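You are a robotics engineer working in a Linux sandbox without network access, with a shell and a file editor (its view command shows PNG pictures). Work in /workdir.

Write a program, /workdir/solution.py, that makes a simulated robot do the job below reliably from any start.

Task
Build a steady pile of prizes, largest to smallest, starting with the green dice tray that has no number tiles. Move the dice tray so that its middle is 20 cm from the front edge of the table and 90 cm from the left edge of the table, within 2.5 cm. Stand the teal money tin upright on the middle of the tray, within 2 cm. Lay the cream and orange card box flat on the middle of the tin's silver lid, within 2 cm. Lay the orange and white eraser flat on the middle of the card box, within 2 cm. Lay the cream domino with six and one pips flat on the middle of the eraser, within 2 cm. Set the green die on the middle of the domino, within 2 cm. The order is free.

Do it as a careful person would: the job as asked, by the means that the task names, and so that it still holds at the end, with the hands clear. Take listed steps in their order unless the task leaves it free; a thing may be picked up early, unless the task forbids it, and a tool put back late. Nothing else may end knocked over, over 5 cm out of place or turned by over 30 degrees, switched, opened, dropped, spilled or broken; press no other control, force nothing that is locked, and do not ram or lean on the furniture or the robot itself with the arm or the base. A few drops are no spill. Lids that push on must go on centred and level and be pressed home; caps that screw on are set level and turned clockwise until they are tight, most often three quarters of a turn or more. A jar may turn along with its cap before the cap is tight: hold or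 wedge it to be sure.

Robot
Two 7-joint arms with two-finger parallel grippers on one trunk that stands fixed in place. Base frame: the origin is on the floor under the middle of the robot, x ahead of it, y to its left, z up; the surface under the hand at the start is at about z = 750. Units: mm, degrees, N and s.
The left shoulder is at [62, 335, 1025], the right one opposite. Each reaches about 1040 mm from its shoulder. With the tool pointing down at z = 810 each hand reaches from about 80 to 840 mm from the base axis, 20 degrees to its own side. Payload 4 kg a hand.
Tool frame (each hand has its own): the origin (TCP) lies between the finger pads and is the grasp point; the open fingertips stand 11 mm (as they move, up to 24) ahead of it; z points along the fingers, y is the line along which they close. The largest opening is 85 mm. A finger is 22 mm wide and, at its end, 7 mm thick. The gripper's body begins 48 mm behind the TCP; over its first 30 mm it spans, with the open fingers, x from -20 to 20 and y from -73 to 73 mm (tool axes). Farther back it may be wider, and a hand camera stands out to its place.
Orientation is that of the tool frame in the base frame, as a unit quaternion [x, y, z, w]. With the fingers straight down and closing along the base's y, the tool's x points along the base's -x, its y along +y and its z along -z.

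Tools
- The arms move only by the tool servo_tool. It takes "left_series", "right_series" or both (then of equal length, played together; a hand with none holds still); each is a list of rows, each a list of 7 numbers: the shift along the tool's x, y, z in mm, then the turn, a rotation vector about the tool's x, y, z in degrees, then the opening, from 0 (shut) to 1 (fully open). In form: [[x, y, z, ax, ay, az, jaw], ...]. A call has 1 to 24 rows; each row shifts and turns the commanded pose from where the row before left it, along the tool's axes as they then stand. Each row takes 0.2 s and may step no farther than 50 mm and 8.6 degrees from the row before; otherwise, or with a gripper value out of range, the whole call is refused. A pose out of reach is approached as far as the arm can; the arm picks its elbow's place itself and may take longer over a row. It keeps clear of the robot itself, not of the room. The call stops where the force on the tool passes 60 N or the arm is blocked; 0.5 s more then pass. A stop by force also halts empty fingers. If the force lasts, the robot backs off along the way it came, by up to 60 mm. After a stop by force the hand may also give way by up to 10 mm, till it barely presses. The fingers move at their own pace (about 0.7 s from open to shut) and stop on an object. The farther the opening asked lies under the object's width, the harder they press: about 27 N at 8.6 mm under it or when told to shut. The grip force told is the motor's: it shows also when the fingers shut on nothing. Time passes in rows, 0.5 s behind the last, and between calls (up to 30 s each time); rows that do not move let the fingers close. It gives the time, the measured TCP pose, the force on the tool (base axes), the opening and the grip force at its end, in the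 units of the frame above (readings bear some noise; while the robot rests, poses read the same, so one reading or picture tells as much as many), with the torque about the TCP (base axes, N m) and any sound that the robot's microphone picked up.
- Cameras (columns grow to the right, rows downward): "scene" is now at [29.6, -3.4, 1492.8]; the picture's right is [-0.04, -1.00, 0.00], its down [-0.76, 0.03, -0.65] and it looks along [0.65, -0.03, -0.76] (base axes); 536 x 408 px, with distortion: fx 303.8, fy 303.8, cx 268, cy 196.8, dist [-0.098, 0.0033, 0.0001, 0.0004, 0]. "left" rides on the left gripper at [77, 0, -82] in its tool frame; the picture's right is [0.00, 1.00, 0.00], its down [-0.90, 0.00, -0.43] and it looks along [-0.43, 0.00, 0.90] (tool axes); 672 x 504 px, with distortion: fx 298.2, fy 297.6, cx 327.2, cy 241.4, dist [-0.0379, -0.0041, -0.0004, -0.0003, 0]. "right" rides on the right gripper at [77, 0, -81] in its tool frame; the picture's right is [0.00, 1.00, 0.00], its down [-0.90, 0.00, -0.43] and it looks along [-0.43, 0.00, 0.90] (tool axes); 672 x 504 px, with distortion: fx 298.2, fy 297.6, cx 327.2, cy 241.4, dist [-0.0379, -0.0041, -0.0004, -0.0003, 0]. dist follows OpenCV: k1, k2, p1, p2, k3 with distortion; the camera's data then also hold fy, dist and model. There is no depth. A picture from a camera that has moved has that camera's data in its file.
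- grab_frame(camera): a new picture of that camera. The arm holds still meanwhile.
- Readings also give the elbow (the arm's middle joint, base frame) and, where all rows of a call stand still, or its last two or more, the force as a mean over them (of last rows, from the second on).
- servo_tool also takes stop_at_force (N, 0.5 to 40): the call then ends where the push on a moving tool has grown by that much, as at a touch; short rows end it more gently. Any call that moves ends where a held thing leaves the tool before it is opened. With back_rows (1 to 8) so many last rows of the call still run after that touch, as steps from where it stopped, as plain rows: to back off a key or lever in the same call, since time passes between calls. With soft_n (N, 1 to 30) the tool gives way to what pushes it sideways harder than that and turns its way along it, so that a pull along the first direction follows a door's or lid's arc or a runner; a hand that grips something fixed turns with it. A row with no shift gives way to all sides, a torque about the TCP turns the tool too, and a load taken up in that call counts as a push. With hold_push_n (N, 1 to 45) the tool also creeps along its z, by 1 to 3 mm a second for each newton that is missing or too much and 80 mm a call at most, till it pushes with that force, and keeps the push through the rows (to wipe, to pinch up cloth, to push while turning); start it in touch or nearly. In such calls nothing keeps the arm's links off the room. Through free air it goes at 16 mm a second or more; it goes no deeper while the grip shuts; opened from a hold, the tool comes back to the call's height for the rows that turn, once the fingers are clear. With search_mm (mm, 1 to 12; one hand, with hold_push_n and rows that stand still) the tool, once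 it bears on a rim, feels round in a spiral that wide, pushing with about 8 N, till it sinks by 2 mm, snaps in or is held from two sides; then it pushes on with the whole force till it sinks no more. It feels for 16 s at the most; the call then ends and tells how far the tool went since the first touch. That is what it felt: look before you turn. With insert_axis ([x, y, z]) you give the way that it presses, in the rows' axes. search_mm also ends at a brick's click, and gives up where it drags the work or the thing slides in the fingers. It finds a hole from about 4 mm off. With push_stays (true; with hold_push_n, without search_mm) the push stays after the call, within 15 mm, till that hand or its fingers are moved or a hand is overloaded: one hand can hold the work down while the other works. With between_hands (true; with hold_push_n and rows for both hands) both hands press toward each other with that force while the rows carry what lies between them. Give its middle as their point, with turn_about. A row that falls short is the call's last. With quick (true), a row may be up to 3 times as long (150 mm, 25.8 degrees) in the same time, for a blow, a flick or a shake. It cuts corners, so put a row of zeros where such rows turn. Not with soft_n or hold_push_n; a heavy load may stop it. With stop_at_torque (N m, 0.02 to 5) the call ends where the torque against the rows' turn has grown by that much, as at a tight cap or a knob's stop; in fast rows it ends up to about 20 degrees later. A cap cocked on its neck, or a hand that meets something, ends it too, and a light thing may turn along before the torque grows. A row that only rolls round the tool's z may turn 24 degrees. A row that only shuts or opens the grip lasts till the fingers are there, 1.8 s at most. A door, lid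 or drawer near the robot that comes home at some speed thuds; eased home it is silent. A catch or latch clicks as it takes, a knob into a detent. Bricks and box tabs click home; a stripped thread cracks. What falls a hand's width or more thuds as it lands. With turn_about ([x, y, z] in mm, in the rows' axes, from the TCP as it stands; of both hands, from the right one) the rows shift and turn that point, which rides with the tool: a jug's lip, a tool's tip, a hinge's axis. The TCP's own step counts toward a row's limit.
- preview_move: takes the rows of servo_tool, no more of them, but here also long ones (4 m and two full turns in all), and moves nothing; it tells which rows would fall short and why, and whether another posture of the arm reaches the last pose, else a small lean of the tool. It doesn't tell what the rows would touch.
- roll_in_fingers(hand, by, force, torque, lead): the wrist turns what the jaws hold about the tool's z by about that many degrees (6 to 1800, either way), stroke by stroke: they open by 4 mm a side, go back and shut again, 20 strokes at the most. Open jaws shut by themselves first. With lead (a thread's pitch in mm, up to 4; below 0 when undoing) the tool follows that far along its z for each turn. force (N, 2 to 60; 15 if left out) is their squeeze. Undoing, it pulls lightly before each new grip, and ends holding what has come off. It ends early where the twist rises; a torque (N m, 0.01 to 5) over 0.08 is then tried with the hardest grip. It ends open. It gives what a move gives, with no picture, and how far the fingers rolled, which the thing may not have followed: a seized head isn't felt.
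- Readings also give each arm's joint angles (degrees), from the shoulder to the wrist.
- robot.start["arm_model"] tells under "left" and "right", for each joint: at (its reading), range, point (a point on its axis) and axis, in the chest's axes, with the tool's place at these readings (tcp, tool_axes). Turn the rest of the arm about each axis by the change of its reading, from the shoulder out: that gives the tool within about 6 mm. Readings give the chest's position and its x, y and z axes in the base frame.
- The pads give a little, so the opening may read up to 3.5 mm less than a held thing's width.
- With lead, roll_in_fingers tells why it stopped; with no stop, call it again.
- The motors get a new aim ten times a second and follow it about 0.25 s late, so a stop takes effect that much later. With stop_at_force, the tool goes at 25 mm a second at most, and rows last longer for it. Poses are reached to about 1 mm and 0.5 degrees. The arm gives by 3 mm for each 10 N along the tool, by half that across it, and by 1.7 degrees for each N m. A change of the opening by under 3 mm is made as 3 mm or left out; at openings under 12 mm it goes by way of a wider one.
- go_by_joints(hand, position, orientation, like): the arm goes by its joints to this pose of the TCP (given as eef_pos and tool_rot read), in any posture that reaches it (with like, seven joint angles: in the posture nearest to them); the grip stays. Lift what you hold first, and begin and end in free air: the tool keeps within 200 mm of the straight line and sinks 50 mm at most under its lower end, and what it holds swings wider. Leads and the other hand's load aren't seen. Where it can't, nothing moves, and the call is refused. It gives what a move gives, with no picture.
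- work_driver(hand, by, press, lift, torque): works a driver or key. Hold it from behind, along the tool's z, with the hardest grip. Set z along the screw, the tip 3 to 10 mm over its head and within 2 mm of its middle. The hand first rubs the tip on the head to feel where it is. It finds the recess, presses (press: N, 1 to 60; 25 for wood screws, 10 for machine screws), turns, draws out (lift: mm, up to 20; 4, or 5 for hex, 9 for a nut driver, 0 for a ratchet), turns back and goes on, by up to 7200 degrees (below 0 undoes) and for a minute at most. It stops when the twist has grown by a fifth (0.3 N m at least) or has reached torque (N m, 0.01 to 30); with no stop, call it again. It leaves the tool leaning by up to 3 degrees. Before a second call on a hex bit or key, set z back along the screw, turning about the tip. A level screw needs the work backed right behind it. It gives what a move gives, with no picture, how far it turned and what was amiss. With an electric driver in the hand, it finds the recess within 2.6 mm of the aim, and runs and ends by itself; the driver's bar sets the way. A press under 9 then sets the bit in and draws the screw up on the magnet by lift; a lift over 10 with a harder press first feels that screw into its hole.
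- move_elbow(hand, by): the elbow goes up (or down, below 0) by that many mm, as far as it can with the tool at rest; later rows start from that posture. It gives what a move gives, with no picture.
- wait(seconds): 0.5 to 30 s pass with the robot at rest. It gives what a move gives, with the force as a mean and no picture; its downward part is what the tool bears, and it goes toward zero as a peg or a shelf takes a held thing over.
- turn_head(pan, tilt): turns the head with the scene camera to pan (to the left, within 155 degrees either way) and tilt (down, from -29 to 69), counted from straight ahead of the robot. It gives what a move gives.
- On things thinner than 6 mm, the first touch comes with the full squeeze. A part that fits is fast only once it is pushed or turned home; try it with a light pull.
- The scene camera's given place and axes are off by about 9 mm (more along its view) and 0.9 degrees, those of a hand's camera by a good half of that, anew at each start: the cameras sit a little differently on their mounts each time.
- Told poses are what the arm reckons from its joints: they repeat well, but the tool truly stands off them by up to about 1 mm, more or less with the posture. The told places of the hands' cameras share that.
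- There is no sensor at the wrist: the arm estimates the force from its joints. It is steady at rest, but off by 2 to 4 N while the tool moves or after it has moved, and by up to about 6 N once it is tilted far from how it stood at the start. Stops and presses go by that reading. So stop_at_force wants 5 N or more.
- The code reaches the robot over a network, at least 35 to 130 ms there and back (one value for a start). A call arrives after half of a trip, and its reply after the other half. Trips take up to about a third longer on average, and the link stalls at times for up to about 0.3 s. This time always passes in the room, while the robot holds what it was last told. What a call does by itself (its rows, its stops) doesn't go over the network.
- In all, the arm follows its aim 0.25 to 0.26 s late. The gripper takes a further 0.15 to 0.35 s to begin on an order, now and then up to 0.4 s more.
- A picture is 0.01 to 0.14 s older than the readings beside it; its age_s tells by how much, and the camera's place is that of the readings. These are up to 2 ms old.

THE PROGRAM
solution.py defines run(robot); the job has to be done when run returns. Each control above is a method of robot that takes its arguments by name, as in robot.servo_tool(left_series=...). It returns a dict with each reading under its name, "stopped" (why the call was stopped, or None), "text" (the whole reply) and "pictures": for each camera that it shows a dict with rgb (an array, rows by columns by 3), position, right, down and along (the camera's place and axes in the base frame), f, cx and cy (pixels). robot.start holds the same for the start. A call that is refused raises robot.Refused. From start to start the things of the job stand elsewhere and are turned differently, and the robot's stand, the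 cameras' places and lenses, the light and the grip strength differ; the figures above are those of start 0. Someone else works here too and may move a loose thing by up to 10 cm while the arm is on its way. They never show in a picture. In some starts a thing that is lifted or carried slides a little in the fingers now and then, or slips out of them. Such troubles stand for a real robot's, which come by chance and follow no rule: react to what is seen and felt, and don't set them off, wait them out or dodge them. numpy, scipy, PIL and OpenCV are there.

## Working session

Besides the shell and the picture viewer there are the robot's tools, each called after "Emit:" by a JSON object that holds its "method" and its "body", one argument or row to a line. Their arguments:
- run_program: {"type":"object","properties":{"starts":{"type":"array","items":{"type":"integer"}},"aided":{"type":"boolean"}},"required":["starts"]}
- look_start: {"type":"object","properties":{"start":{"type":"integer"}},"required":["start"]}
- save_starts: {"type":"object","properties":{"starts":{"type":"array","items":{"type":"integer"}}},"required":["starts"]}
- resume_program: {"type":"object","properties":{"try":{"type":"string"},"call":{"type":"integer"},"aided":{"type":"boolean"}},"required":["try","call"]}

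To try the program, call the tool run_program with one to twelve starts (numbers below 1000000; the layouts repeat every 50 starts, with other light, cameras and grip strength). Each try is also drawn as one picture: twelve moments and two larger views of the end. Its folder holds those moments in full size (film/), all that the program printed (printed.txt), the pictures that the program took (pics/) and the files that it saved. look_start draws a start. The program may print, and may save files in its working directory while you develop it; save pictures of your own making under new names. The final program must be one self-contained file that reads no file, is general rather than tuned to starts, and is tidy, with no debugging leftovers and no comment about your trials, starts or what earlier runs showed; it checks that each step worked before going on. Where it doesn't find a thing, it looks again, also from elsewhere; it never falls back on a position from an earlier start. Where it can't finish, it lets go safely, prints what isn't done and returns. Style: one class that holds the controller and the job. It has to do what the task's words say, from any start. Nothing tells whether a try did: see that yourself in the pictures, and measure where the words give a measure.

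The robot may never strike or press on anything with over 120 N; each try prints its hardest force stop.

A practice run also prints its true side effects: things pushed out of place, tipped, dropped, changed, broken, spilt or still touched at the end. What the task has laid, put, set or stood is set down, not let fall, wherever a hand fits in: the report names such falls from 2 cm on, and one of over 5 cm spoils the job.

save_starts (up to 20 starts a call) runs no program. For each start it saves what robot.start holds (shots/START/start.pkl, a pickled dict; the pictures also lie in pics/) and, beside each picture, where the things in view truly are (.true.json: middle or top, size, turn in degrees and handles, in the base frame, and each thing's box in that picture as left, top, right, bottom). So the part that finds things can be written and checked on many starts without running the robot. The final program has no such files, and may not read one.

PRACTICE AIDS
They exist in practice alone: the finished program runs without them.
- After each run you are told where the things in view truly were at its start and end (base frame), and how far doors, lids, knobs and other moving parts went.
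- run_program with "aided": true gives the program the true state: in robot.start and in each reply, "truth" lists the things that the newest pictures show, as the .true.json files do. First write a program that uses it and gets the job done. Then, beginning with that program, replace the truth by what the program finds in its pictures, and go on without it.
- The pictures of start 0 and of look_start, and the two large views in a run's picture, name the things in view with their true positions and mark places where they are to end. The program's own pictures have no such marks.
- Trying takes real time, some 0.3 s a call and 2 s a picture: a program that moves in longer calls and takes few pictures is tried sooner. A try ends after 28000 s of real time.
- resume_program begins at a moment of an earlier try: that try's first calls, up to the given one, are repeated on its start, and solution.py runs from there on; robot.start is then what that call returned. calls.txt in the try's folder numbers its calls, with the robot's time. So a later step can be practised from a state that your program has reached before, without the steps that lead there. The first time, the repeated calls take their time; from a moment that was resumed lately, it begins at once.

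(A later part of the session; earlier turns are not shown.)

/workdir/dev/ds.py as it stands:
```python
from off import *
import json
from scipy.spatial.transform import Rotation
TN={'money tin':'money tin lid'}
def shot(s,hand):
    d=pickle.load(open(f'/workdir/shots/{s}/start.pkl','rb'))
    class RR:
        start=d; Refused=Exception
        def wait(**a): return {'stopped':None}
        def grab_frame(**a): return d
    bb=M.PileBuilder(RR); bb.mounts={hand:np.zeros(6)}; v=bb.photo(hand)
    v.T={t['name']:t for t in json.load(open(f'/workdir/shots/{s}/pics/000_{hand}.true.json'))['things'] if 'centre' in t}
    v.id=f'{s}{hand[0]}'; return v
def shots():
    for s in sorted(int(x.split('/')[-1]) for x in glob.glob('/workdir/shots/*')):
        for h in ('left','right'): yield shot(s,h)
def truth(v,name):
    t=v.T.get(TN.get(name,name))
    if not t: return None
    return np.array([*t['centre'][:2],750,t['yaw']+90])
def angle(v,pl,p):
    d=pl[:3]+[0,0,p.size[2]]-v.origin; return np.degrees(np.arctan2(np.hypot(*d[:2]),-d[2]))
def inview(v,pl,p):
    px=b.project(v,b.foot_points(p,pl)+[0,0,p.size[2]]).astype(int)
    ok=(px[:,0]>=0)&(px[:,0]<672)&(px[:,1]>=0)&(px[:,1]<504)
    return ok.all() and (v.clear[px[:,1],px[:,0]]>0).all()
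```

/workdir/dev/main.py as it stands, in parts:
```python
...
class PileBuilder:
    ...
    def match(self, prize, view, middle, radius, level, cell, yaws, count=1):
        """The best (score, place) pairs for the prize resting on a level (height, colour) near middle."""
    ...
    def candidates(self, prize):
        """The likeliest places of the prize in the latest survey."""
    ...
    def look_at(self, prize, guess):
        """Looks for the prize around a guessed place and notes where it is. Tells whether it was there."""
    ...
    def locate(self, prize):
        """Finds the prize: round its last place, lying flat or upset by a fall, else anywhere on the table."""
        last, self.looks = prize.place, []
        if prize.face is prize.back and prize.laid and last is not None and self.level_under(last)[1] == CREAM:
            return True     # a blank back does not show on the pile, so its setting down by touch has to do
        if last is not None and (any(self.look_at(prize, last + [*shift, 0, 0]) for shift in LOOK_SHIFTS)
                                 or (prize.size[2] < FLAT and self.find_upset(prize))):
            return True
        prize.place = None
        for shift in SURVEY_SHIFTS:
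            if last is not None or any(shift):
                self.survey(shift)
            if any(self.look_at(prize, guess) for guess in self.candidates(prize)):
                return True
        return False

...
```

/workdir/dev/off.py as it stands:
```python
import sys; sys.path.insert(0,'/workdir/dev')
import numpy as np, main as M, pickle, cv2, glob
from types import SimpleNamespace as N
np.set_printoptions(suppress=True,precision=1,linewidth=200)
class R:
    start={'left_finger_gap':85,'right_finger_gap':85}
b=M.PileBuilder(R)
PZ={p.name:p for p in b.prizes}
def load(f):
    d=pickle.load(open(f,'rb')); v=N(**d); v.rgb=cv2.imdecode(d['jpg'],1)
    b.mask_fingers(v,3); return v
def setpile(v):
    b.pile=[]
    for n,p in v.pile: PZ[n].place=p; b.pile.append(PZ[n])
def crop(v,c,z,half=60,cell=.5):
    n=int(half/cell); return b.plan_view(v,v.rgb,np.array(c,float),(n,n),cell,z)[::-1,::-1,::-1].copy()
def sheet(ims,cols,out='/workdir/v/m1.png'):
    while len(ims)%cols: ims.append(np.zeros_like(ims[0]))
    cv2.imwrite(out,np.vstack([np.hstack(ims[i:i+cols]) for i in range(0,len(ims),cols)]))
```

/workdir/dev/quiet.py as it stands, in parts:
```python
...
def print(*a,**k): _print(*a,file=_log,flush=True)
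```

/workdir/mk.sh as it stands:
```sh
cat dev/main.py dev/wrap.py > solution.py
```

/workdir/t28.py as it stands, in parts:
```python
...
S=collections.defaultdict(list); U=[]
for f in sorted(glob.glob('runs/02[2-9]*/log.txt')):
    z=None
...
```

```bash
cd /workdir && cat > t44.py <<'E'
import sys; sys.path.insert(0,'dev')
from ds import *
R=[]
for v in shots():
    for name in ('card box','eraser','domino','green die','money tin'):
        p=PZ[name]; pl=truth(v,name)
        if pl is None or not inview(v,pl,p): continue
        a=angle(v,pl,p)
        if a>56: continue
        (sc,q),=b.match(p,v,pl,14,(750,M.LEATHER),p.grain/2,pl[3]+np.array([-2,0,2,178,180,182]))
        c=crop(v,q[:2],750+p.size[2],min(p.size[:2])*.35,.5)
        R.append((v.id,name,a,np.linalg.norm(pl[:3]-v.origin),sc,c.mean(axis=(0,1))[::-1]))
pickle.dump(R,open('v/shot_scores.pkl','wb'))
for name in ('card box','eraser','domino','green die','money tin'):
    Q=[r for r in R if r[1]==name]; X=np.array([[1,r[2],r[3]] for r in Q]); y=np.array([r[4] for r in Q]); res=y-X@np.linalg.lstsq(X,y,rcond=None)[0]
    print(name,len(Q),'median',round(np.median(y),2),'worst',[(Q[i][0],int(Q[i][2]),round(float(y[i]),2)) for i in np.argsort(res)[:6]])
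    br=np.array([r[5].mean() for r in Q]); print('   bright',[(Q[i][0],int(br[i])) for i in np.argsort(-br)[:5]],'dark',[(Q[i][0],int(br[i])) for i in np.argsort(br)[:5]])
E
timeout 570 python3 t44.py
```

```text
card box 106 median 0.77 worst [('15r', 46, 0.41), ('1015r', 43, 0.43), ('1065r', 46, 0.43), ('1115r', 45, 0.56), ('1123l', 47, 0.63), ('1109r', 51, 0.64)]
   bright [('1159r', 251), ('1012r', 240), ('1062r', 239), ('1062l', 236), ('1124r', 232)] dark [('1115r', 120), ('1017r', 138), ('1065r', 143), ('9r', 143), ('1127r', 147)]
eraser 100 median 0.79 worst [('1106r', 54, 0.46), ('1061l', 52, 0.54), ('1010r', 50, 0.57), ('1153r', 51, 0.58), ('1123l', 43, 0.64), ('6r', 55, 0.61)]
   bright [('1010r', 226), ('1006r', 212), ('26r', 194), ('1106r', 193), ('1010l', 189)] dark [('1017r', 81), ('12l', 94), ('1153r', 95), ('1061l', 95), ('16l', 96)]
domino 89 median 0.65 worst [('1025l', 54, 0.19), ('1061l', 46, 0.39), ('1056l', 43, 0.43), ('21l', 51, 0.42), ('16r', 54, 0.41), ('25l', 53, 0.35)]
   bright [('21l', 253), ('26l', 251), ('25l', 251), ('7l', 250), ('1055l', 248)] dark [('1056l', 143), ('1017l', 144), ('1025l', 152), ('16l', 154), ('1127l', 163)]
green die 129 median 0.77 worst [('1075l', 53, 0.0), ('1153r', 55, -0.0), ('1106r', 55, 0.4), ('1011r', 51, 0.45), ('1073l', 53, 0.59), ('1155l', 46, 0.66)]
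   bright [('1159r', 188), ('1075r', 165), ('1012r', 158), ('1r', 151), ('15r', 151)] dark [('1075l', 33), ('1153r', 50), ('1106r', 72), ('1127r', 76), ('16l', 83)]
money tin 100 median 0.68 worst [('1003r', 36, 0.38), ('1157r', 18, 0.56), ('1156r', 19, 0.56), ('1100r', 32, 0.47), ('1027r', 22, 0.56), ('1107r', 18, 0.6)]
   bright [('1054r', 191), ('1062r', 184), ('1154r', 177), ('13r', 174), ('1120r', 167)] dark [('1001r', 51), ('1051r', 56), ('1017r', 63), ('0r', 73), ('1015r', 73)]
```

```bash
cd /workdir && cat > t45.py <<'E'
import sys; sys.path.insert(0,'dev')
from ds import *
ims=[]
for name,ids in (('card box','15r 1115r 1159r 1012r 1123l 1109r'),('eraser','1106r 1061l 1010r 1153r 1006r 1017r'),('domino','1025l 1061l 1056l 21l 16r 26l'),('green die','1075l 1153r 1106r 1011r 1159r 1075r'),('money tin','1003r 1157r 1100r 1027r 1001r 1054r')):
    for i in ids.split():
        v=shot(i[:-1],'left' if i[-1]=='l' else 'right'); p=PZ[name]; pl=truth(v,name); h=max(p.size)*.5+35
        c=crop(v,pl[:2],750+p.size[2],h,h/80.01); cv2.putText(c,i,(2,12),0,.45,(255,255,0)); ims.append(c)
sheet(ims,6)
E
python3 t45.py
```

```text
(no output)
```

View /workdir/v/m1.png

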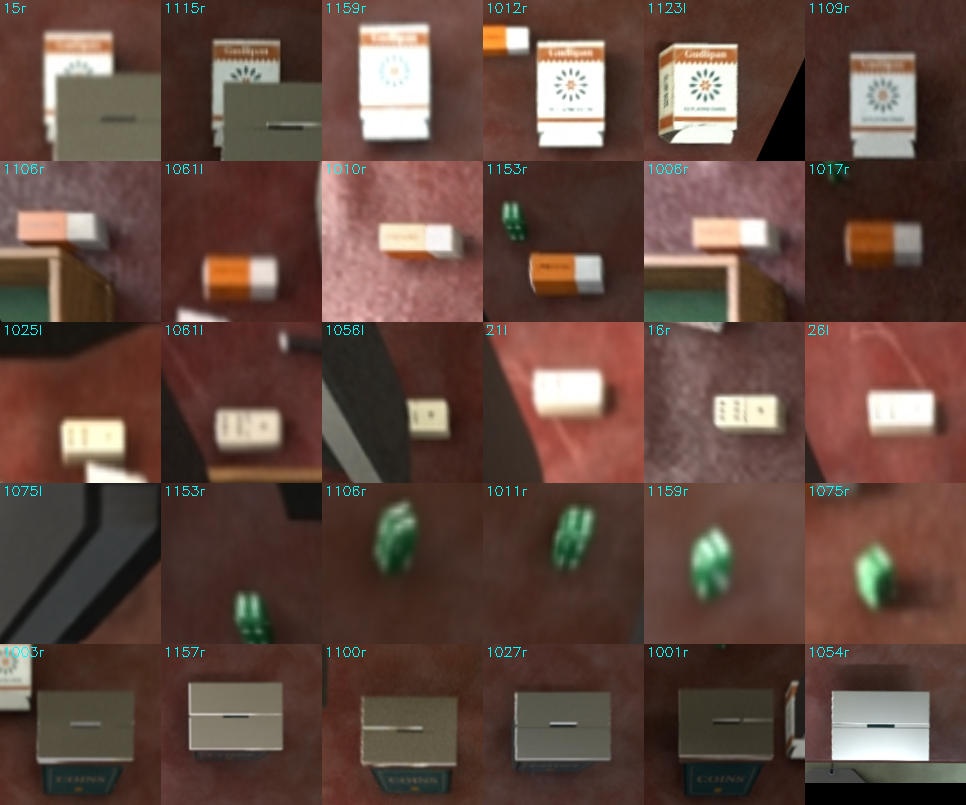

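```bash
cd /workdir && python3 - <<'E'
s=open('dev/main.py').read()
def rep(a,b):
    global s
    assert s.count(a)==1,a
    s=s.replace(a,b)
rep("if any(self.look_at(prize, guess) for guess in self.candidates(prize)):","if any(self.look_at(prize, guess + [*shift[:2], 0, 0]) for guess in self.candidates(prize)):")
open('dev/main.py','w').write(s)
E
sh mk.sh; python3 -c "import ast;ast.parse(open('solution.py').read())"
```

```text
(no output)
```

Emit:
{"method": "run_program", "body": {
  "starts": [209,219,1159,21,26,25,1010,1012,1062,1017,1055,1001],
  "aided": true
}}

```text
start 209: the program ran to its end; ended at 499 s after 258 calls; force stops 0; side effects: none; picture: runs/034_start209/film.png
truly, at the start (base frame, mm): dice tray middle [500.0, 83.0, 769.0], turned -90.0 degrees; table front top [515.0, 0.0, 750.0], turned -90.0 degrees; money tin middle [555.0, -252.0, 793.0], turned -90.0 degrees; dice tray top [500.0, 83.0, 756.0], turned -92.0 degrees; card box middle [841.0, -204.0, 760.0], turned -90.0 degrees; money tin lid middle [555.0, -252.0, 835.0], turned -90.0 degrees; eraser middle [951.0, 143.0, 756.0], turned -90.0 degrees; domino middle [720.0, 393.0, 754.0], turned -90.0 degrees; green die middle [842.0, -329.0, 758.0], turned -145.0 degrees; card box tongue middle [790.0, -204.0, 769.0], turned to -7.1 degrees (shut 0.0, open 95.0); card box flap middle [789.0, -204.0, 758.0], turned to 38.8 degrees (shut 0.0, open 90.0)
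truly, at the end (base frame, mm): dice tray middle [565.0, 2.0, 769.0], turned -90.0 degrees; table front top [515.0, 0.0, 750.0], turned -90.0 degrees; money tin middle [566.0, 1.0, 799.0], turned -90.0 degrees; dice tray top [565.0, 2.0, 756.0], turned -92.0 degrees; card box middle [565.0, 1.0, 857.0], turned -90.0 degrees; money tin lid middle [566.0, 1.0, 841.0], turned -90.0 degrees; eraser middle [567.0, 1.0, 872.0], turned -90.0 degrees; domino middle [567.0, 1.0, 882.0], turned -90.0 degrees; green die middle [566.0, 1.0, 894.0], turned -180.0 degrees; dice tower middle [580.0, -660.0, 865.0], turned -90.0 degrees
truly, parts that move: card box tongue turns from 0 (shut) to 95 (open) degrees: -7.1 at the start, -7.1 to -6 on the way, -6 at the end; card box flap turns from 0 (shut) to 90 (open) degrees: 38.8 at the start, 38.8 to 39.6 on the way, 39.6 at the end; dice cage turns from 0 (shut) to 180 (open) degrees: 0 at the start, 0 to 0 on the way, 0 at the end; paper drawer slides from 0 (shut) to 300 (open) mm: 0 at the start, 0 to 0 on the way, 0 at the end; folded card leaf turns from -50 (shut) to 120 (open) degrees: 0.6 at the start, 0.6 to 0.6 on the way, 0.6 at the end; number nine tile turns from 0 (shut) to 118 (open) degrees: -0 at the start, -0 to -0 on the way, -0 at the end; number eight tile turns from 0 (shut) to 118 (open) degrees: -0 at the start, -0 to -0 on the way, -0 at the end; dice drawer slides from 0 (shut) to 300 (open) mm: 0 at the start, 0 to 0 on the way, 0 at the end
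The pile is built.
slide eraser; STOP stopped in row 4 (left hand): the held thing left ; transferfail domino

start 219: the program ran to its end; ended at 447 s after 237 calls; force stops 0; side effects: none; picture: runs/034_start219/film.png
truly, at the start (base frame, mm): dice tray middle [685.0, 235.0, 769.0], turned -90.0 degrees; table front top [565.0, 0.0, 750.0], turned -90.0 degrees; money tin middle [661.0, -434.0, 793.0], turned -90.0 degrees; dice tray top [685.0, 235.0, 756.0], turned -92.0 degrees; card box middle [878.0, -205.0, 760.0], turned -90.0 degrees; money tin lid middle [661.0, -434.0, 835.0], turned -90.0 degrees; eraser middle [838.0, -43.0, 756.0], turned -90.0 degrees; domino middle [981.0, 180.0, 754.0], turned -90.0 degrees; green die middle [881.0, -50.0, 758.0], turned -103.0 degrees; card box tongue middle [827.0, -205.0, 769.0], turned to -7.1 degrees (shut 0.0, open 95.0); card box flap middle [826.0, -205.0, 758.0], turned to 38.8 degrees (shut 0.0, open 90.0); dice tower middle [630.0, -660.0, 865.0], turned -90.0 degrees; paper drawer middle [628.0, -550.0, 643.0], slid to 0.0 (shut 0.0, open 300.0)
truly, at the end (base frame, mm): dice tray middle [613.0, 1.0, 769.0], turned -90.0 degrees; table front top [565.0, 0.0, 750.0], turned -90.0 degrees; money tin middle [614.0, 2.0, 799.0], turned -90.0 degrees; dice tray top [613.0, 1.0, 756.0], turned -92.0 degrees; card box middle [615.0, 2.0, 857.0], turned -91.0 degrees; money tin lid middle [614.0, 2.0, 841.0], turned -90.0 degrees; eraser middle [615.0, 3.0, 872.0], turned -91.0 degrees; domino middle [616.0, 3.0, 882.0], turned -90.0 degrees; green die middle [618.0, 3.0, 894.0], turned -90.0 degrees; dice tower middle [630.0, -660.0, 865.0], turned -90.0 degrees
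truly, parts that move: card box tongue turns from 0 (shut) to 95 (open) degrees: -7.1 at the start, -7.1 to -6.2 on the way, -6.2 at the end; card box flap turns from 0 (shut) to 90 (open) degrees: 38.8 at the start, 38.8 to 39.2 on the way, 39.2 at the end; paper drawer slides from 0 (shut) to 300 (open) mm: 0 at the start, 0 to 0 on the way, 0 at the end; dice cage turns from 0 (shut) to 180 (open) degrees: 0 at the start, 0 to 0 on the way, 0 at the end; folded card leaf turns from -50 (shut) to 120 (open) degrees: 0.6 at the start, 0.6 to 0.6 on the way, 0.6 at the end; dice drawer slides from 0 (shut) to 300 (open) mm: 0 at the start, 0 to 0 on the way, 0 at the end; card box left tab turns from 90 (shut) to 95 (open) degrees: 80 at the start, 80 to 80 on the way, 80 at the end; card box right tab turns from 90 (shut) to 95 (open) degrees: 80 at the start, 80 to 80 on the way, 80 at the end
The pile is built.
via domino

start 1159: the program ran to its end; ended at 489 s after 264 calls; force stops 0; side effects: none; picture: runs/034_start1159/film.png
truly, at the start (base frame, mm): dice tray middle [500.0, 83.0, 769.0], turned -90.0 degrees; table front top [515.0, 0.0, 750.0], turned -90.0 degrees; money tin middle [555.0, -252.0, 793.0], turned -90.0 degrees; dice tray top [500.0, 83.0, 756.0], turned -92.0 degrees; card box middle [841.0, -204.0, 760.0], turned -90.0 degrees; money tin lid middle [555.0, -252.0, 835.0], turned -90.0 degrees; eraser middle [951.0, 143.0, 756.0], turned -90.0 degrees; domino middle [720.0, 393.0, 754.0], turned -90.0 degrees; green die middle [842.0, -329.0, 758.0], turned -145.0 degrees; folded card leaf middle [851.0, 153.0, 764.0], turned to 0.6 degrees (shut -50.0, open 120.0); pen cap middle [850.0, 124.0, 756.0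], turned 77.0 degrees; black sketch pen middle [859.0, 181.0, 755.0], turned 77.0 degrees; card box tongue middle [790.0, -204.0, 769.0], turned to -7.1 degrees (shut 0.0, open 95.0); card box flap middle [789.0, -204.0, 758.0], turned to 38.8 degrees (shut 0.0, open 90.0); card box left tab middle [795.0, -176.0, 760.0], turned to 80.0 degrees (shut 90.0, open 95.0); blue die middle [861.0, 27.0, 759.0], turned -83.0 degrees
truly, at the end (base frame, mm): dice tray middle [566.0, 0.0, 769.0], turned -90.0 degrees; table front top [515.0, 0.0, 750.0], turned -90.0 degrees; money tin middle [568.0, 1.0, 799.0], turned -90.0 degrees; dice tray top [566.0, 0.0, 756.0], turned -92.0 degrees; card box middle [568.0, 2.0, 857.0], turned -90.0 degrees; money tin lid middle [568.0, 1.0, 841.0], turned -90.0 degrees; eraser middle [568.0, 4.0, 872.0], turned -91.0 degrees; domino middle [569.0, 9.0, 882.0], turned -90.0 degrees; green die middle [570.0, 8.0, 894.0], turned -178.0 degrees; dice tower middle [580.0, -660.0, 865.0], turned -90.0 degrees
truly, parts that move: folded card leaf turns from -50 (shut) to 120 (open) degrees: 0.6 at the start, 0.6 to 0.6 on the way, 0.6 at the end; card box tongue turns from 0 (shut) to 95 (open) degrees: -7.1 at the start, -7.1 to -6.1 on the way, -6.1 at the end; card box flap turns from 0 (shut) to 90 (open) degrees: 38.8 at the start, 38.8 to 39.2 on the way, 39.2 at the end; card box left tab turns from 90 (shut) to 95 (open) degrees: 80 at the start, 80 to 80 on the way, 80 at the end; dice cage turns from 0 (shut) to 180 (open) degrees: 0 at the start, 0 to 0 on the way, 0 at the end; paper drawer slides from 0 (shut) to 300 (open) mm: 0 at the start, 0 to 0 on the way, 0 at the end; number nine tile turns from 0 (shut) to 118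 (open) degrees: -0 at the start, -0 to -0 on the way, -0 at the end; number eight tile turns from 0 (shut) to 118 (open) degrees: -0 at the start, -0 to -0 on the way, -0 at the end
The pile is built.
off green die; via green die

start 21: the program ran to its end; ended at 515 s after 258 calls; force stops 0; side effects: none; picture: runs/034_start21/film.png
truly, at the start (base frame, mm): dice tray middle [575.0, 429.0, 769.0], turned -90.0 degrees; table front top [465.0, 50.0, 750.0], turned -90.0 degrees; money tin middle [575.0, -303.0, 793.0], turned -90.0 degrees; dice tray top [575.0, 429.0, 756.0], turned -92.0 degrees; card box middle [858.0, -254.0, 760.0], turned -90.0 degrees; money tin lid middle [575.0, -303.0, 835.0], turned -90.0 degrees; eraser middle [930.0, -28.0, 756.0], turned -90.0 degrees; domino middle [822.0, 364.0, 754.0], turned -90.0 degrees; green die middle [862.0, -8.0, 758.0], turned 24.0 degrees; folded card leaf middle [801.0, 203.0, 764.0], turned to 0.6 degrees (shut -50.0, open 120.0); pen cap middle [800.0, 174.0, 756.0], turned 77.0 degrees; black sketch pen middle [809.0, 231.0, 755.0], turned 77.0 degrees; folded card middle [808.0, 201.0, 750.0], turned -104.0 degrees; blue die middle [811.0, 77.0, 759.0], turned -83.0 degrees; blue die middle [812.0, 58.0, 759.0], turned -86.0 degrees; card box tongue middle [807.0, -254.0, 769.0], turned to -7.1 degrees (shut 0.0, open 95.0)
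truly, at the end (base frame, mm): dice tray middle [517.0, 51.0, 769.0], turned -90.0 degrees; table front top [465.0, 50.0, 750.0], turned -90.0 degrees; money tin middle [519.0, 53.0, 799.0], turned -90.0 degrees; dice tray top [517.0, 51.0, 756.0], turned -92.0 degrees; card box middle [519.0, 53.0, 857.0], turned -90.0 degrees; money tin lid middle [519.0, 53.0, 841.0], turned -90.0 degrees; eraser middle [519.0, 54.0, 872.0], turned -90.0 degrees; domino middle [520.0, 51.0, 882.0], turned -90.0 degrees; green die middle [518.0, 52.0, 894.0], turned 0.0 degrees; dice tower middle [530.0, -610.0, 865.0], turned -90.0 degrees; score pad middle [450.0, -762.0, 754.0], turned -93.0 degrees
truly, parts that move: folded card leaf turns from -50 (shut) to 120 (open) degrees: 0.6 at the start, 0.6 to 0.6 on the way, 0.6 at the end; card box tongue turns from 0 (shut) to 95 (open) degrees: -7.1 at the start, -7.1 to -6.2 on the way, -6.2 at the end; card box flap turns from 0 (shut) to 90 (open) degrees: 38.8 at the start, 38.8 to 39.1 on the way, 39.1 at the end; dice cage turns from 0 (shut) to 180 (open) degrees: 0 at the start, 0 to 0 on the way, 0 at the end; card box left tab turns from 90 (shut) to 95 (open) degrees: 80 at the start, 80 to 80 on the way, 80 at the end; number nine tile turns from 0 (shut) to 118 (open) degrees: -0 at the start, -0 to -0 on the way, -0 at the end; number eight tile turns from 0 (shut) to 118 (open) degrees: -0 at the start, -0 to -0 on the way, -0 at the end; number seven tile turns from 0 (shut) to 118 (open) degrees: -0 at the start, -0 to -0 on the way, -0 at the end
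The pile is built.
slide eraser; via eraser

start 26: the program ran to its end; ended at 430 s after 230 calls; force stops 0; side effects: none; picture: runs/034_start26/film.png
truly, at the start (base frame, mm): dice tray middle [608.0, 338.0, 769.0], turned -90.0 degrees; table front top [515.0, -50.0, 750.0], turned -90.0 degrees; money tin middle [500.0, -342.0, 793.0], turned -90.0 degrees; dice tray top [608.0, 338.0, 756.0], turned -92.0 degrees; card box middle [827.0, -303.0, 760.0], turned -90.0 degrees; money tin lid middle [500.0, -342.0, 835.0], turned -90.0 degrees; eraser middle [714.0, 63.0, 756.0], turned -90.0 degrees; domino middle [822.0, 284.0, 754.0], turned -90.0 degrees; card box tongue middle [776.0, -303.0, 769.0], turned to -7.1 degrees (shut 0.0, open 95.0); card box flap middle [775.0, -303.0, 758.0], turned to 38.8 degrees (shut 0.0, open 90.0); card box left tab middle [781.0, -275.0, 760.0], turned to 80.0 degrees (shut 90.0, open 95.0); dice tower middle [580.0, -710.0, 865.0], turned -90.0 degrees; paper drawer middle [578.0, -600.0, 643.0], slid to 0.0 (shut 0.0, open 300.0)
truly, at the end (base frame, mm): dice tray middle [567.0, -48.0, 769.0], turned -90.0 degrees; table front top [515.0, -50.0, 750.0], turned -90.0 degrees; money tin middle [567.0, -47.0, 799.0], turned -90.0 degrees; dice tray top [567.0, -48.0, 756.0], turned -92.0 degrees; card box middle [568.0, -46.0, 857.0], turned -90.0 degrees; money tin lid middle [567.0, -47.0, 841.0], turned -90.0 degrees; eraser middle [567.0, -47.0, 872.0], turned -90.0 degrees; domino middle [567.0, -47.0, 882.0], turned -90.0 degrees; green die middle [568.0, -48.0, 894.0], turned 90.0 degrees; dice tower middle [580.0, -710.0, 865.0], turned -90.0 degrees
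truly, parts that move: card box tongue turns from 0 (shut) to 95 (open) degrees: -7.1 at the start, -7.1 to -6.2 on the way, -6.2 at the end; card box flap turns from 0 (shut) to 90 (open) degrees: 38.8 at the start, 38.8 to 39.1 on the way, 39.1 at the end; card box left tab turns from 90 (shut) to 95 (open) degrees: 80 at the start, 80 to 80 on the way, 80 at the end; paper drawer slides from 0 (shut) to 300 (open) mm: 0 at the start, 0 to 0 on the way, 0 at the end; dice cage turns from 0 (shut) to 180 (open) degrees: 0 at the start, 0 to 0 on the way, 0 at the end; number nine tile turns from 0 (shut) to 118 (open) degrees: -0 at the start, -0 to -0 on the way, -0 at the end; number eight tile turns from 0 (shut) to 118 (open) degrees: -0 at the start, -0 to -0 on the way, -0 at the end; number seven tile turns from 0 (shut) to 118 (open) degrees: -0 at the start, -0 to -0 on the way, -0 at the end
The pile is built.
pickfail domino

start 25: the program ran to its end; ended at 422 s after 229 calls; force stops 0; side effects: none; picture: runs/034_start25/film.png
truly, at the start (base frame, mm): dice tray middle [499.0, 231.0, 769.0], turned -90.0 degrees; table front top [515.0, 50.0, 750.0], turned -90.0 degrees; money tin middle [521.0, -176.0, 793.0], turned -90.0 degrees; dice tray top [499.0, 231.0, 756.0], turned -92.0 degrees; card box middle [919.0, -227.0, 760.0], turned -90.0 degrees; money tin lid middle [521.0, -176.0, 835.0], turned -90.0 degrees; eraser middle [851.0, -89.0, 756.0], turned -90.0 degrees; domino middle [908.0, 221.0, 754.0], turned -90.0 degrees; green die middle [785.0, -132.0, 758.0], turned 38.0 degrees
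truly, at the end (base frame, mm): dice tray middle [566.0, 50.0, 769.0], turned -90.0 degrees; table front top [515.0, 50.0, 750.0], turned -90.0 degrees; money tin middle [567.0, 50.0, 799.0], turned -90.0 degrees; dice tray top [566.0, 50.0, 756.0], turned -92.0 degrees; card box middle [568.0, 52.0, 857.0], turned -90.0 degrees; money tin lid middle [567.0, 50.0, 841.0], turned -90.0 degrees; eraser middle [567.0, 52.0, 872.0], turned -90.0 degrees; domino middle [569.0, 53.0, 882.0], turned -91.0 degrees; green die middle [568.0, 53.0, 894.0], turned -1.0 degrees; dice tower middle [580.0, -610.0, 865.0], turned -90.0 degrees
truly, parts that move: dice cage turns from 0 (shut) to 180 (open) degrees: 0 at the start, 0 to 0 on the way, 0 at the end; card box tongue turns from 0 (shut) to 95 (open) degrees: -7.1 at the start, -7.1 to -6.1 on the way, -6.1 at the end; paper drawer slides from 0 (shut) to 300 (open) mm: 0 at the start, 0 to 0 on the way, 0 at the end; card box flap turns from 0 (shut) to 90 (open) degrees: 38.8 at the start, 38.8 to 39.3 on the way, 39.3 at the end; folded card leaf turns from -50 (shut) to 120 (open) degrees: 0.6 at the start, 0.6 to 0.6 on the way, 0.6 at the end; number nine tile turns from 0 (shut) to 118 (open) degrees: -0 at the start, -0 to -0 on the way, -0 at the end; dice drawer slides from 0 (shut) to 300 (open) mm: 0 at the start, 0 to 0 on the way, 0 at the end
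The pile is built.
pickfail eraser

start 1010: the program ran to its end; ended at 444 s after 236 calls; force stops 0; side effects: none; picture: runs/034_start1010/film.png
truly, at the start (base frame, mm): dice tray middle [421.0, 547.0, 769.0], turned -90.0 degrees; table front top [465.0, 50.0, 750.0], turned -90.0 degrees; money tin middle [488.0, -403.0, 793.0], turned -90.0 degrees; dice tray top [421.0, 547.0, 756.0], turned -92.0 degrees; card box middle [772.0, -84.0, 760.0], turned -90.0 degrees; money tin lid middle [488.0, -403.0, 835.0], turned -90.0 degrees; eraser middle [666.0, 176.0, 756.0], turned -90.0 degrees; domino middle [749.0, 367.0, 754.0], turned -90.0 degrees; green die middle [795.0, -243.0, 758.0], turned -64.0 degrees; card box tongue middle [722.0, -84.0, 769.0], turned to -7.1 degrees (shut 0.0, open 95.0); folded card leaf middle [801.0, 203.0, 764.0], turned to 0.6 degrees (shut -50.0, open 120.0); card box flap middle [720.0, -84.0, 758.0], turned to 38.8 degrees (shut 0.0, open 90.0); pen cap middle [800.0, 174.0, 756.0], turned 77.0 degrees; black sketch pen middle [809.0, 231.0, 755.0], turned 77.0 degrees; card box left tab middle [726.0, -56.0, 760.0], turned to 80.0 degrees (shut 90.0, open 95.0); folded card middle [808.0, 201.0, 750.0], turned -104.0 degrees
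truly, at the end (base frame, mm): dice tray middle [517.0, 52.0, 769.0], turned -90.0 degrees; table front top [465.0, 50.0, 750.0], turned -90.0 degrees; money tin middle [518.0, 51.0, 799.0], turned -90.0 degrees; dice tray top [517.0, 52.0, 756.0], turned -92.0 degrees; card box middle [519.0, 51.0, 857.0], turned -90.0 degrees; money tin lid middle [518.0, 51.0, 841.0], turned -90.0 degrees; eraser middle [520.0, 49.0, 872.0], turned -90.0 degrees; domino middle [521.0, 48.0, 882.0], turned -90.0 degrees; green die middle [520.0, 48.0, 894.0], turned -90.0 degrees; dice tower middle [530.0, -610.0, 865.0], turned -90.0 degrees; score pad middle [450.0, -762.0, 754.0], turned -93.0 degrees
truly, parts that move: card box tongue turns from 0 (shut) to 95 (open) degrees: -7.1 at the start, -7.1 to -6.1 on the way, -6.1 at the end; folded card leaf turns from -50 (shut) to 120 (open) degrees: 0.6 at the start, 0.6 to 0.6 on the way, 0.6 at the end; card box flap turns from 0 (shut) to 90 (open) degrees: 38.8 at the start, 38.8 to 39.3 on the way, 39.3 at the end; card box left tab turns from 90 (shut) to 95 (open) degrees: 80 at the start, 80 to 80 on the way, 80 at the end; dice cage turns from 0 (shut) to 180 (open) degrees: 0 at the start, 0 to 0 on the way, 0 at the end; number nine tile turns from 0 (shut) to 118 (open) degrees: -0 at the start, -0 to -0 on the way, -0 at the end; number eight tile turns from 0 (shut) to 118 (open) degrees: -0 at the start, -0 to -0 on the way, -0 at the end; number seven tile turns from 0 (shut) to 118 (open) degrees: -0 at the start, -0 to -0 on the way, -0 at the end
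The pile is built.
pickfail eraser

start 1012: the program ran to its end; ended at 396 s after 208 calls; force stops 0; side effects: none; picture: runs/034_start1012/film.png
truly, at the start (base frame, mm): dice tray middle [545.0, 172.0, 769.0], turned -90.0 degrees; table front top [465.0, -50.0, 750.0], turned -90.0 degrees; money tin middle [400.0, -420.0, 793.0], turned -90.0 degrees; dice tray top [545.0, 172.0, 756.0], turned -92.0 degrees; card box middle [605.0, -298.0, 760.0], turned -90.0 degrees; money tin lid middle [400.0, -420.0, 835.0], turned -90.0 degrees; eraser middle [662.0, -223.0, 756.0], turned -90.0 degrees; domino middle [800.0, 241.0, 754.0], turned -90.0 degrees; green die middle [782.0, -409.0, 758.0], turned 29.0 degrees; card box tongue middle [554.0, -298.0, 769.0], turned to -7.1 degrees (shut 0.0, open 95.0); card box flap middle [553.0, -298.0, 758.0], turned to 38.8 degrees (shut 0.0, open 90.0); card box left tab middle [559.0, -270.0, 760.0], turned to 80.0 degrees (shut 90.0, open 95.0)
truly, at the end (base frame, mm): dice tray middle [516.0, -48.0, 769.0], turned -90.0 degrees; table front top [465.0, -50.0, 750.0], turned -90.0 degrees; money tin middle [517.0, -47.0, 799.0], turned -90.0 degrees; dice tray top [516.0, -48.0, 756.0], turned -92.0 degrees; card box middle [517.0, -47.0, 857.0], turned -90.0 degrees; money tin lid middle [517.0, -47.0, 841.0], turned -90.0 degrees; eraser middle [517.0, -47.0, 872.0], turned -90.0 degrees; domino middle [516.0, -46.0, 882.0], turned -90.0 degrees; green die middle [517.0, -45.0, 894.0], turned 0.0 degrees; dice tower middle [530.0, -710.0, 865.0], turned -90.0 degrees; white die middle [635.0, 595.0, 758.0], turned -40.0 degrees; white die middle [600.0, 650.0, 758.0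], turned -78.0 degrees
truly, parts that move: card box tongue turns from 0 (shut) to 95 (open) degrees: -7.1 at the start, -7.1 to -6.3 on the way, -6.3 at the end; card box flap turns from 0 (shut) to 90 (open) degrees: 38.8 at the start, 38.8 to 39.3 on the way, 39.3 at the end; card box left tab turns from 90 (shut) to 95 (open) degrees: 80 at the start, 80 to 80 on the way, 80 at the end; dice cage turns from 0 (shut) to 180 (open) degrees: 0 at the start, 0 to 0 on the way, 0 at the end; number nine tile turns from 0 (shut) to 118 (open) degrees: -0 at the start, -0 to -0 on the way, -0 at the end; number eight tile turns from 0 (shut) to 118 (open) degrees: -0 at the start, -0 to -0 on the way, -0 at the end; number seven tile turns from 0 (shut) to 118 (open) degrees: -0 at the start, -0 to -0 on the way, -0 at the end; folded card leaf turns from -50 (shut) to 120 (open) degrees: 0.6 at the start, 0.6 to 0.6 on the way, 0.6 at the end
The pile is built.

start 1062: the program ran to its end; ended at 389 s after 211 calls; force stops 0; side effects: none; picture: runs/034_start1062/film.png
truly, at the start (base frame, mm): dice tray middle [545.0, 172.0, 769.0], turned -90.0 degrees; table front top [465.0, -50.0, 750.0], turned -90.0 degrees; money tin middle [400.0, -420.0, 793.0], turned -90.0 degrees; dice tray top [545.0, 172.0, 756.0], turned -92.0 degrees; card box middle [605.0, -298.0, 760.0], turned -90.0 degrees; money tin lid middle [400.0, -420.0, 835.0], turned -90.0 degrees; eraser middle [662.0, -223.0, 756.0], turned -90.0 degrees; domino middle [800.0, 241.0, 754.0], turned -90.0 degrees; green die middle [782.0, -409.0, 758.0], turned 29.0 degrees; card box tongue middle [554.0, -298.0, 769.0], turned to -7.1 degrees (shut 0.0, open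 95.0); card box left tab middle [559.0, -270.0, 760.0], turned to 80.0 degrees (shut 90.0, open 95.0); dice tower middle [530.0, -710.0, 865.0], turned -90.0 degrees
truly, at the end (base frame, mm): dice tray middle [519.0, -48.0, 769.0], turned -90.0 degrees; table front top [465.0, -50.0, 750.0], turned -90.0 degrees; money tin middle [520.0, -44.0, 799.0], turned -90.0 degrees; dice tray top [519.0, -48.0, 756.0], turned -92.0 degrees; card box middle [520.0, -46.0, 857.0], turned -90.0 degrees; money tin lid middle [520.0, -44.0, 841.0], turned -90.0 degrees; eraser middle [521.0, -47.0, 872.0], turned -90.0 degrees; domino middle [522.0, -46.0, 882.0], turned -90.0 degrees; green die middle [522.0, -46.0, 894.0], turned 0.0 degrees; dice tower middle [530.0, -710.0, 865.0], turned -90.0 degrees; white die middle [635.0, 595.0, 758.0], turned -40.0 degrees; white die middle [600.0, 650.0, 758.0], turned -78.0 degrees
truly, parts that move: card box tongue turns from 0 (shut) to 95 (open) degrees: -7.1 at the start, -7.1 to -6.3 on the way, -6.3 at the end; card box left tab turns from 90 (shut) to 95 (open) degrees: 80 at the start, 80 to 80 on the way, 80 at the end; card box flap turns from 0 (shut) to 90 (open) degrees: 38.8 at the start, 38.8 to 39.2 on the way, 39.2 at the end; dice cage turns from 0 (shut) to 180 (open) degrees: 0 at the start, 0 to 0 on the way, 0 at the end; folded card leaf turns from -50 (shut) to 120 (open) degrees: 0.6 at the start, 0.6 to 0.6 on the way, 0.6 at the end; number nine tile turns from 0 (shut) to 118 (open) degrees: -0 at the start, -0 to -0 on the way, -0 at the end; number eight tile turns from 0 (shut) to 118 (open) degrees: -0 at the start, -0 to -0 on the way, -0 at the end; number seven tile turns from 0 (shut) to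 118 (open) degrees: -0 at the start, -0 to -0 on the way, -0 at the end
The pile is built.

start 1017: the program ran to its end; ended at 396 s after 210 calls; force stops 0; side effects: none; picture: runs/034_start1017/film.png
truly, at the start (base frame, mm): dice tray middle [474.0, 218.0, 769.0], turned -90.0 degrees; table front top [515.0, 50.0, 750.0], turned -90.0 degrees; money tin middle [607.0, -188.0, 793.0], turned -90.0 degrees; dice tray top [474.0, 218.0, 756.0], turned -92.0 degrees; card box middle [907.0, -253.0, 760.0], turned -90.0 degrees; money tin lid middle [607.0, -188.0, 835.0], turned -90.0 degrees; eraser middle [842.0, -139.0, 756.0], turned -90.0 degrees; domino middle [692.0, 296.0, 754.0], turned -90.0 degrees; green die middle [909.0, -98.0, 758.0], turned -147.0 degrees; folded card leaf middle [851.0, 203.0, 764.0], turned to 0.6 degrees (shut -50.0, open 120.0); pen cap middle [850.0, 174.0, 756.0], turned 77.0 degrees; black sketch pen middle [859.0, 231.0, 755.0], turned 77.0 degrees
truly, at the end (base frame, mm): dice tray middle [567.0, 51.0, 769.0], turned -90.0 degrees; table front top [515.0, 50.0, 750.0], turned -90.0 degrees; money tin middle [566.0, 53.0, 799.0], turned -90.0 degrees; dice tray top [567.0, 51.0, 756.0], turned -92.0 degrees; card box middle [566.0, 53.0, 857.0], turned -90.0 degrees; money tin lid middle [566.0, 53.0, 841.0], turned -90.0 degrees; eraser middle [565.0, 55.0, 872.0], turned -90.0 degrees; domino middle [565.0, 57.0, 882.0], turned -91.0 degrees; green die middle [565.0, 58.0, 894.0], turned 179.0 degrees; dice tower middle [580.0, -610.0, 865.0], turned -90.0 degrees
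truly, parts that move: folded card leaf turns from -50 (shut) to 120 (open) degrees: 0.6 at the start, 0.6 to 0.6 on the way, 0.6 at the end; dice cage turns from 0 (shut) to 180 (open) degrees: 0 at the start, 0 to 0 on the way, 0 at the end; card box tongue turns from 0 (shut) to 95 (open) degrees: -7.1 at the start, -7.1 to -6.1 on the way, -6.1 at the end; card box flap turns from 0 (shut) to 90 (open) degrees: 38.8 at the start, 38.8 to 39.2 on the way, 39.2 at the end; card box left tab turns from 90 (shut) to 95 (open) degrees: 80 at the start, 80 to 80 on the way, 80 at the end; number nine tile turns from 0 (shut) to 118 (open) degrees: -0 at the start, -0 to -0 on the way, -0 at the end; dice drawer slides from 0 (shut) to 300 (open) mm: 0 at the start, 0 to 0 on the way, 0 at the end; paper drawer slides from 0 (shut) to 300 (open) mm: 0 at the start, 0 to 0 on the way, 0 at the end
The pile is built.

start 1055: the program ran to its end; ended at 404 s after 209 calls; force stops 0; side effects: none; picture: runs/034_start1055/film.png
truly, at the start (base frame, mm): dice tray middle [442.0, 478.0, 769.0], turned -90.0 degrees; table front top [465.0, 50.0, 750.0], turned -90.0 degrees; money tin middle [385.0, -233.0, 793.0], turned -90.0 degrees; dice tray top [442.0, 478.0, 756.0], turned -92.0 degrees; card box middle [597.0, -273.0, 760.0], turned -90.0 degrees; money tin lid middle [385.0, -233.0, 835.0], turned -90.0 degrees; eraser middle [792.0, -63.0, 756.0], turned -90.0 degrees; domino middle [924.0, 191.0, 754.0], turned -90.0 degrees; green die middle [669.0, -152.0, 758.0], turned 45.0 degrees; card box tongue middle [546.0, -273.0, 769.0], turned to -7.1 degrees (shut 0.0, open 95.0); card box left tab middle [551.0, -245.0, 760.0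], turned to 80.0 degrees (shut 90.0, open 95.0); card box flap middle [545.0, -273.0, 758.0], turned to 38.8 degrees (shut 0.0, open 90.0); folded card leaf middle [801.0, 203.0, 764.0], turned to 0.6 degrees (shut -50.0, open 120.0); pen cap middle [800.0, 174.0, 756.0], turned 77.0 degrees; black sketch pen middle [809.0, 231.0, 755.0], turned 77.0 degrees; folded card middle [808.0, 201.0, 750.0], turned -104.0 degrees
truly, at the end (base frame, mm): dice tray middle [518.0, 52.0, 769.0], turned -90.0 degrees; table front top [465.0, 50.0, 750.0], turned -90.0 degrees; money tin middle [518.0, 53.0, 799.0], turned -90.0 degrees; dice tray top [518.0, 52.0, 756.0], turned -92.0 degrees; card box middle [518.0, 53.0, 857.0], turned -90.0 degrees; money tin lid middle [518.0, 53.0, 841.0], turned -90.0 degrees; eraser middle [518.0, 54.0, 872.0], turned -90.0 degrees; domino middle [519.0, 54.0, 882.0], turned -90.0 degrees; green die middle [518.0, 54.0, 894.0], turned 0.0 degrees; dice tower middle [530.0, -610.0, 865.0], turned -90.0 degrees
truly, parts that move: card box tongue turns from 0 (shut) to 95 (open) degrees: -7.1 at the start, -7.1 to -6.2 on the way, -6.2 at the end; card box left tab turns from 90 (shut) to 95 (open) degrees: 80 at the start, 80 to 80 on the way, 80 at the end; card box flap turns from 0 (shut) to 90 (open) degrees: 38.8 at the start, 38.8 to 39.4 on the way, 39.4 at the end; folded card leaf turns from -50 (shut) to 120 (open) degrees: 0.6 at the start, 0.6 to 0.6 on the way, 0.6 at the end; dice cage turns from 0 (shut) to 180 (open) degrees: 0 at the start, 0 to 0 on the way, 0 at the end; number nine tile turns from 0 (shut) to 118 (open) degrees: -0 at the start, -0 to -0 on the way, -0 at the end; dice drawer slides from 0 (shut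) to 300 (open) mm: 0 at the start, 0 to 0 on the way, 0 at the end; paper drawer slides from 0 (shut) to 300 (open) mm: 0 at the start, 0 to 0 on the way, 0 at the end
The pile is built.

start 1001: the program ran to its end; ended at 594 s after 307 calls; force stops 0; side effects: none; picture: runs/034_start1001/film.png
truly, at the start (base frame, mm): dice tray middle [496.0, 367.0, 769.0], turned -90.0 degrees; table front top [565.0, 50.0, 750.0], turned -90.0 degrees; money tin middle [645.0, -242.0, 793.0], turned -90.0 degrees; dice tray top [496.0, 367.0, 756.0], turned -92.0 degrees; card box middle [717.0, -380.0, 760.0], turned -90.0 degrees; money tin lid middle [645.0, -242.0, 835.0], turned -90.0 degrees; eraser middle [953.0, 148.0, 756.0], turned -90.0 degrees; domino middle [968.0, 268.0, 754.0], turned -90.0 degrees; green die middle [841.0, -250.0, 758.0], turned -99.0 degrees; card box tongue middle [666.0, -380.0, 769.0], turned to -7.1 degrees (shut 0.0, open 95.0); card box flap middle [665.0, -380.0, 758.0], turned to 38.8 degrees (shut 0.0, open 90.0)
truly, at the end (base frame, mm): dice tray middle [615.0, 51.0, 769.0], turned -90.0 degrees; table front top [565.0, 50.0, 750.0], turned -90.0 degrees; money tin middle [615.0, 52.0, 799.0], turned -90.0 degrees; dice tray top [615.0, 51.0, 756.0], turned -92.0 degrees; card box middle [614.0, 54.0, 857.0], turned -90.0 degrees; money tin lid middle [615.0, 52.0, 841.0], turned -90.0 degrees; eraser middle [614.0, 55.0, 872.0], turned -90.0 degrees; domino middle [616.0, 56.0, 882.0], turned -90.0 degrees; green die middle [616.0, 56.0, 894.0], turned -91.0 degrees; dice tower middle [630.0, -610.0, 865.0], turned -90.0 degrees
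truly, parts that move: card box tongue turns from 0 (shut) to 95 (open) degrees: -7.1 at the start, -7.1 to -6.1 on the way, -6.1 at the end; card box flap turns from 0 (shut) to 90 (open) degrees: 38.8 at the start, 38.8 to 39.2 on the way, 39.2 at the end; dice cage turns from 0 (shut) to 180 (open) degrees: 0 at the start, 0 to 0 on the way, 0 at the end; paper drawer slides from 0 (shut) to 300 (open) mm: 0 at the start, 0 to 0 on the way, 0 at the end; dice drawer slides from 0 (shut) to 300 (open) mm: 0 at the start, 0 to 0 on the way, 0 at the end; folded card leaf turns from -50 (shut) to 120 (open) degrees: 0.6 at the start, 0.6 to 0.6 on the way, 0.6 at the end; card box left tab turns from 90 (shut) to 95 (open) degrees: 80 at the start, 80 to 80 on the way, 80 at the end
The pile is built.
slide eraser; via eraser; pickfail domino; via domino
```

```bash
cd /workdir && cp dev/main.py dev/main_v6.py; sed -i "s#glob.glob('runs/02\[2-9\]\*/log.txt')#glob.glob('runs/03*/log.txt')#" t28.py; python3 t28.py | cut -c1-200; grep -E "^(upset|slide|aside|grasp|DROP|transfer|pick|lies|spot [dg][or])" runs/034_start1159/log.txt | sed -e 's/array//g' -e 's/  */ /g'| cut -c1-210 | tail -26
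```

```text
('card box', 'close', 'table') 12 [0.71 0.71 0.72 0.74] 0.755
('card box', 'far', 'pile') 19 [0.61 0.66 0.67 0.67] 0.7
('card box', 'far', 'table') 12 [0.78 0.79 0.8  0.81] 0.825
('card box', 'mid', 'table') 24 [0.72 0.72 0.72 0.73] 0.81
('dice tray', 'close', 'table') 12 [0.59 0.62 0.62 0.63] 0.645
('dice tray', 'far', 'table') 98 [0.69 0.69 0.7  0.7 ] 0.78
('dice tray', 'mid', 'table') 24 [0.63 0.67 0.67 0.68] 0.71
('domino', 'close', 'table') 15 [0.72 0.75 0.77 0.78] 0.83
('domino', 'far', 'pile') 13 [0.56 0.66 0.7  0.71] 0.72
('domino', 'far', 'table') 17 [0.8  0.81 0.84 0.84] 0.87
('domino', 'mid', 'table') 33 [0.75 0.79 0.8  0.83] 0.88
('eraser', 'close', 'table') 14 [0.65 0.71 0.74 0.75] 0.79
('eraser', 'far', 'pile') 17 [0.91 0.91 0.91 0.91] 0.94
('eraser', 'far', 'table') 19 [0.82 0.86 0.86 0.86] 0.9
('eraser', 'mid', 'table') 35 [0.7  0.72 0.76 0.77] 0.87
('green die', 'close', 'pile') 1 [0.58] 0.58
('green die', 'close', 'table') 13 [0.67 0.67 0.67 0.68] 0.74
('green die', 'far', 'pile') 13 [0.56 0.59 0.59 0.62] 0.64
('green die', 'far', 'table') 13 [0.71 0.72 0.74 0.75] 0.78
('green die', 'mid', 'pile') 2 [0.64 0.7 ] 0.6699999999999999
('green die', 'mid', 'table') 26 [0.71 0.74 0.74 0.75] 0.795
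('money tin', 'close', 'table') 12 [0.48 0.51 0.54 0.56] 0.595
('money tin', 'far', 'felt') 12 [0.4  0.41 0.42 0.42] 0.42
('money tin', 'far', 'table') 12 [0.8  0.81 0.81 0.82] 0.84
('money tin', 'mid', 'table') 24 [0.64 0.65 0.67 0.68] 0.735
grasp green die right (0, 0, 0, 16) yaw 0 tilt 25 gap 40 cost 57 risk 0 [ 842.2 -327.4 750. 35. ] [570.3 3.3 886. 0. ]
spot green die v 39 [ 843.2 -327.9 750. 35. ] [(0.76, 750)] err [1.2 1.1 0. ] ([842.0, -329.0, 758.0], 0)
spot green die v 40 [ 843.2 -327.9 750. 35. ] [(0.76, 750)] err [1.2 1.1 0. ] ([842.0, -329.0, 758.0], 0)
spot green die v 41 [ 843.2 -327.9 750. 36. ] [(0.74, 750)] err [1.2 1.1 1. ] ([842.0, -329.0, 758.0], 0)
pick green die True
transfer green die True
spot green die v 42 [569.8 9.3 886. 0. ] [(0.17, 750), (0.19, 756), (0.61, 846), (0.61, 866), (0.6, 878), (0.59, 886), (0.27, 788)] err [-0.2 1.3 -1. ] ([570.0, 8.0, 894.0], 0)
lies green die False [-0.5 6. 0. ]
grasp green die left (0, 0, 0, 16) yaw 0 tilt 0 gap 40 cost 29 risk 0 [569.8 9.3 886. 0. ] [630. 217.5 750. 0. ]
spot green die v 43 [571.3 6.8 886. -1. ] [(0.7, 886)] err [ 1.3 -1.2 -2. ] ([570.0, 8.0, 894.0], 0)
spot green die v 44 [570.3 6.8 886. 3. ] [(0.64, 886)] err [ 0.3 -1.2 2. ] ([570.0, 8.0, 894.0], 0)
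spot green die v 45 [568.8 6.8 886. -1. ] [(0.58, 886)] err [-1.2 -1.2 -2. ] ([570.0, 8.0, 894.0], 0)
pick green die True
transfer green die True
spot green die v 46 [632.5 216. 750. -1. ] [(0.81, 750), (0.08, 756), (0.35, 846), (0.37, 866), (0.36, 878), (0.36, 886), (0.58, 788)] err [ 1.5 -1. -2. ] ([631.0, 217.0, 758.0], 0)
lies green die False [ 62.2 212.7 -136. ]
spot domino v 47 [570.3 8.3 878. 0. ] [(0.24, 750), (0.29, 756), (0.62, 846), (0.77, 866), (0.79, 878), (0.4, 788)] err [ 1.3 -0.7 0. ] ([569.0, 9.0, 882.0], 0)
lies domino True [1. 4.5 0. ]
grasp green die left (0, 0, 0, 16) yaw 0 tilt 0 gap 40 cost 29 risk 0 [632.5 216. 750. -1. ] [570.3 8.3 886. 0. ]
spot green die v 48 [632. 216. 750. 2.] [(0.74, 750)] err [ 1. -1. 1.] ([631.0, 217.0, 758.0], 0)
spot green die v 49 [632. 216. 750. 4.] [(0.71, 750)] err [ 1. -1. 3.] ([631.0, 217.0, 758.0], 0)
spot green die v 50 [631.5 216. 750. 2. ] [(0.68, 750)] err [ 0.5 -1. 1. ] ([631.0, 217.0, 758.0], 0)
pick green die True
transfer green die True
spot green die v 51 [570.8 7.8 886. 0. ] [(0.19, 750), (0.22, 756), (0.65, 846), (0.69, 866), (0.69, 878), (0.68, 886), (0.33, 788)] err [ 0.8 -0.2 -2. ] ([570.0, 8.0, 894.0], 0)
lies green die True [ 0.5 -0.5 0. ]
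```

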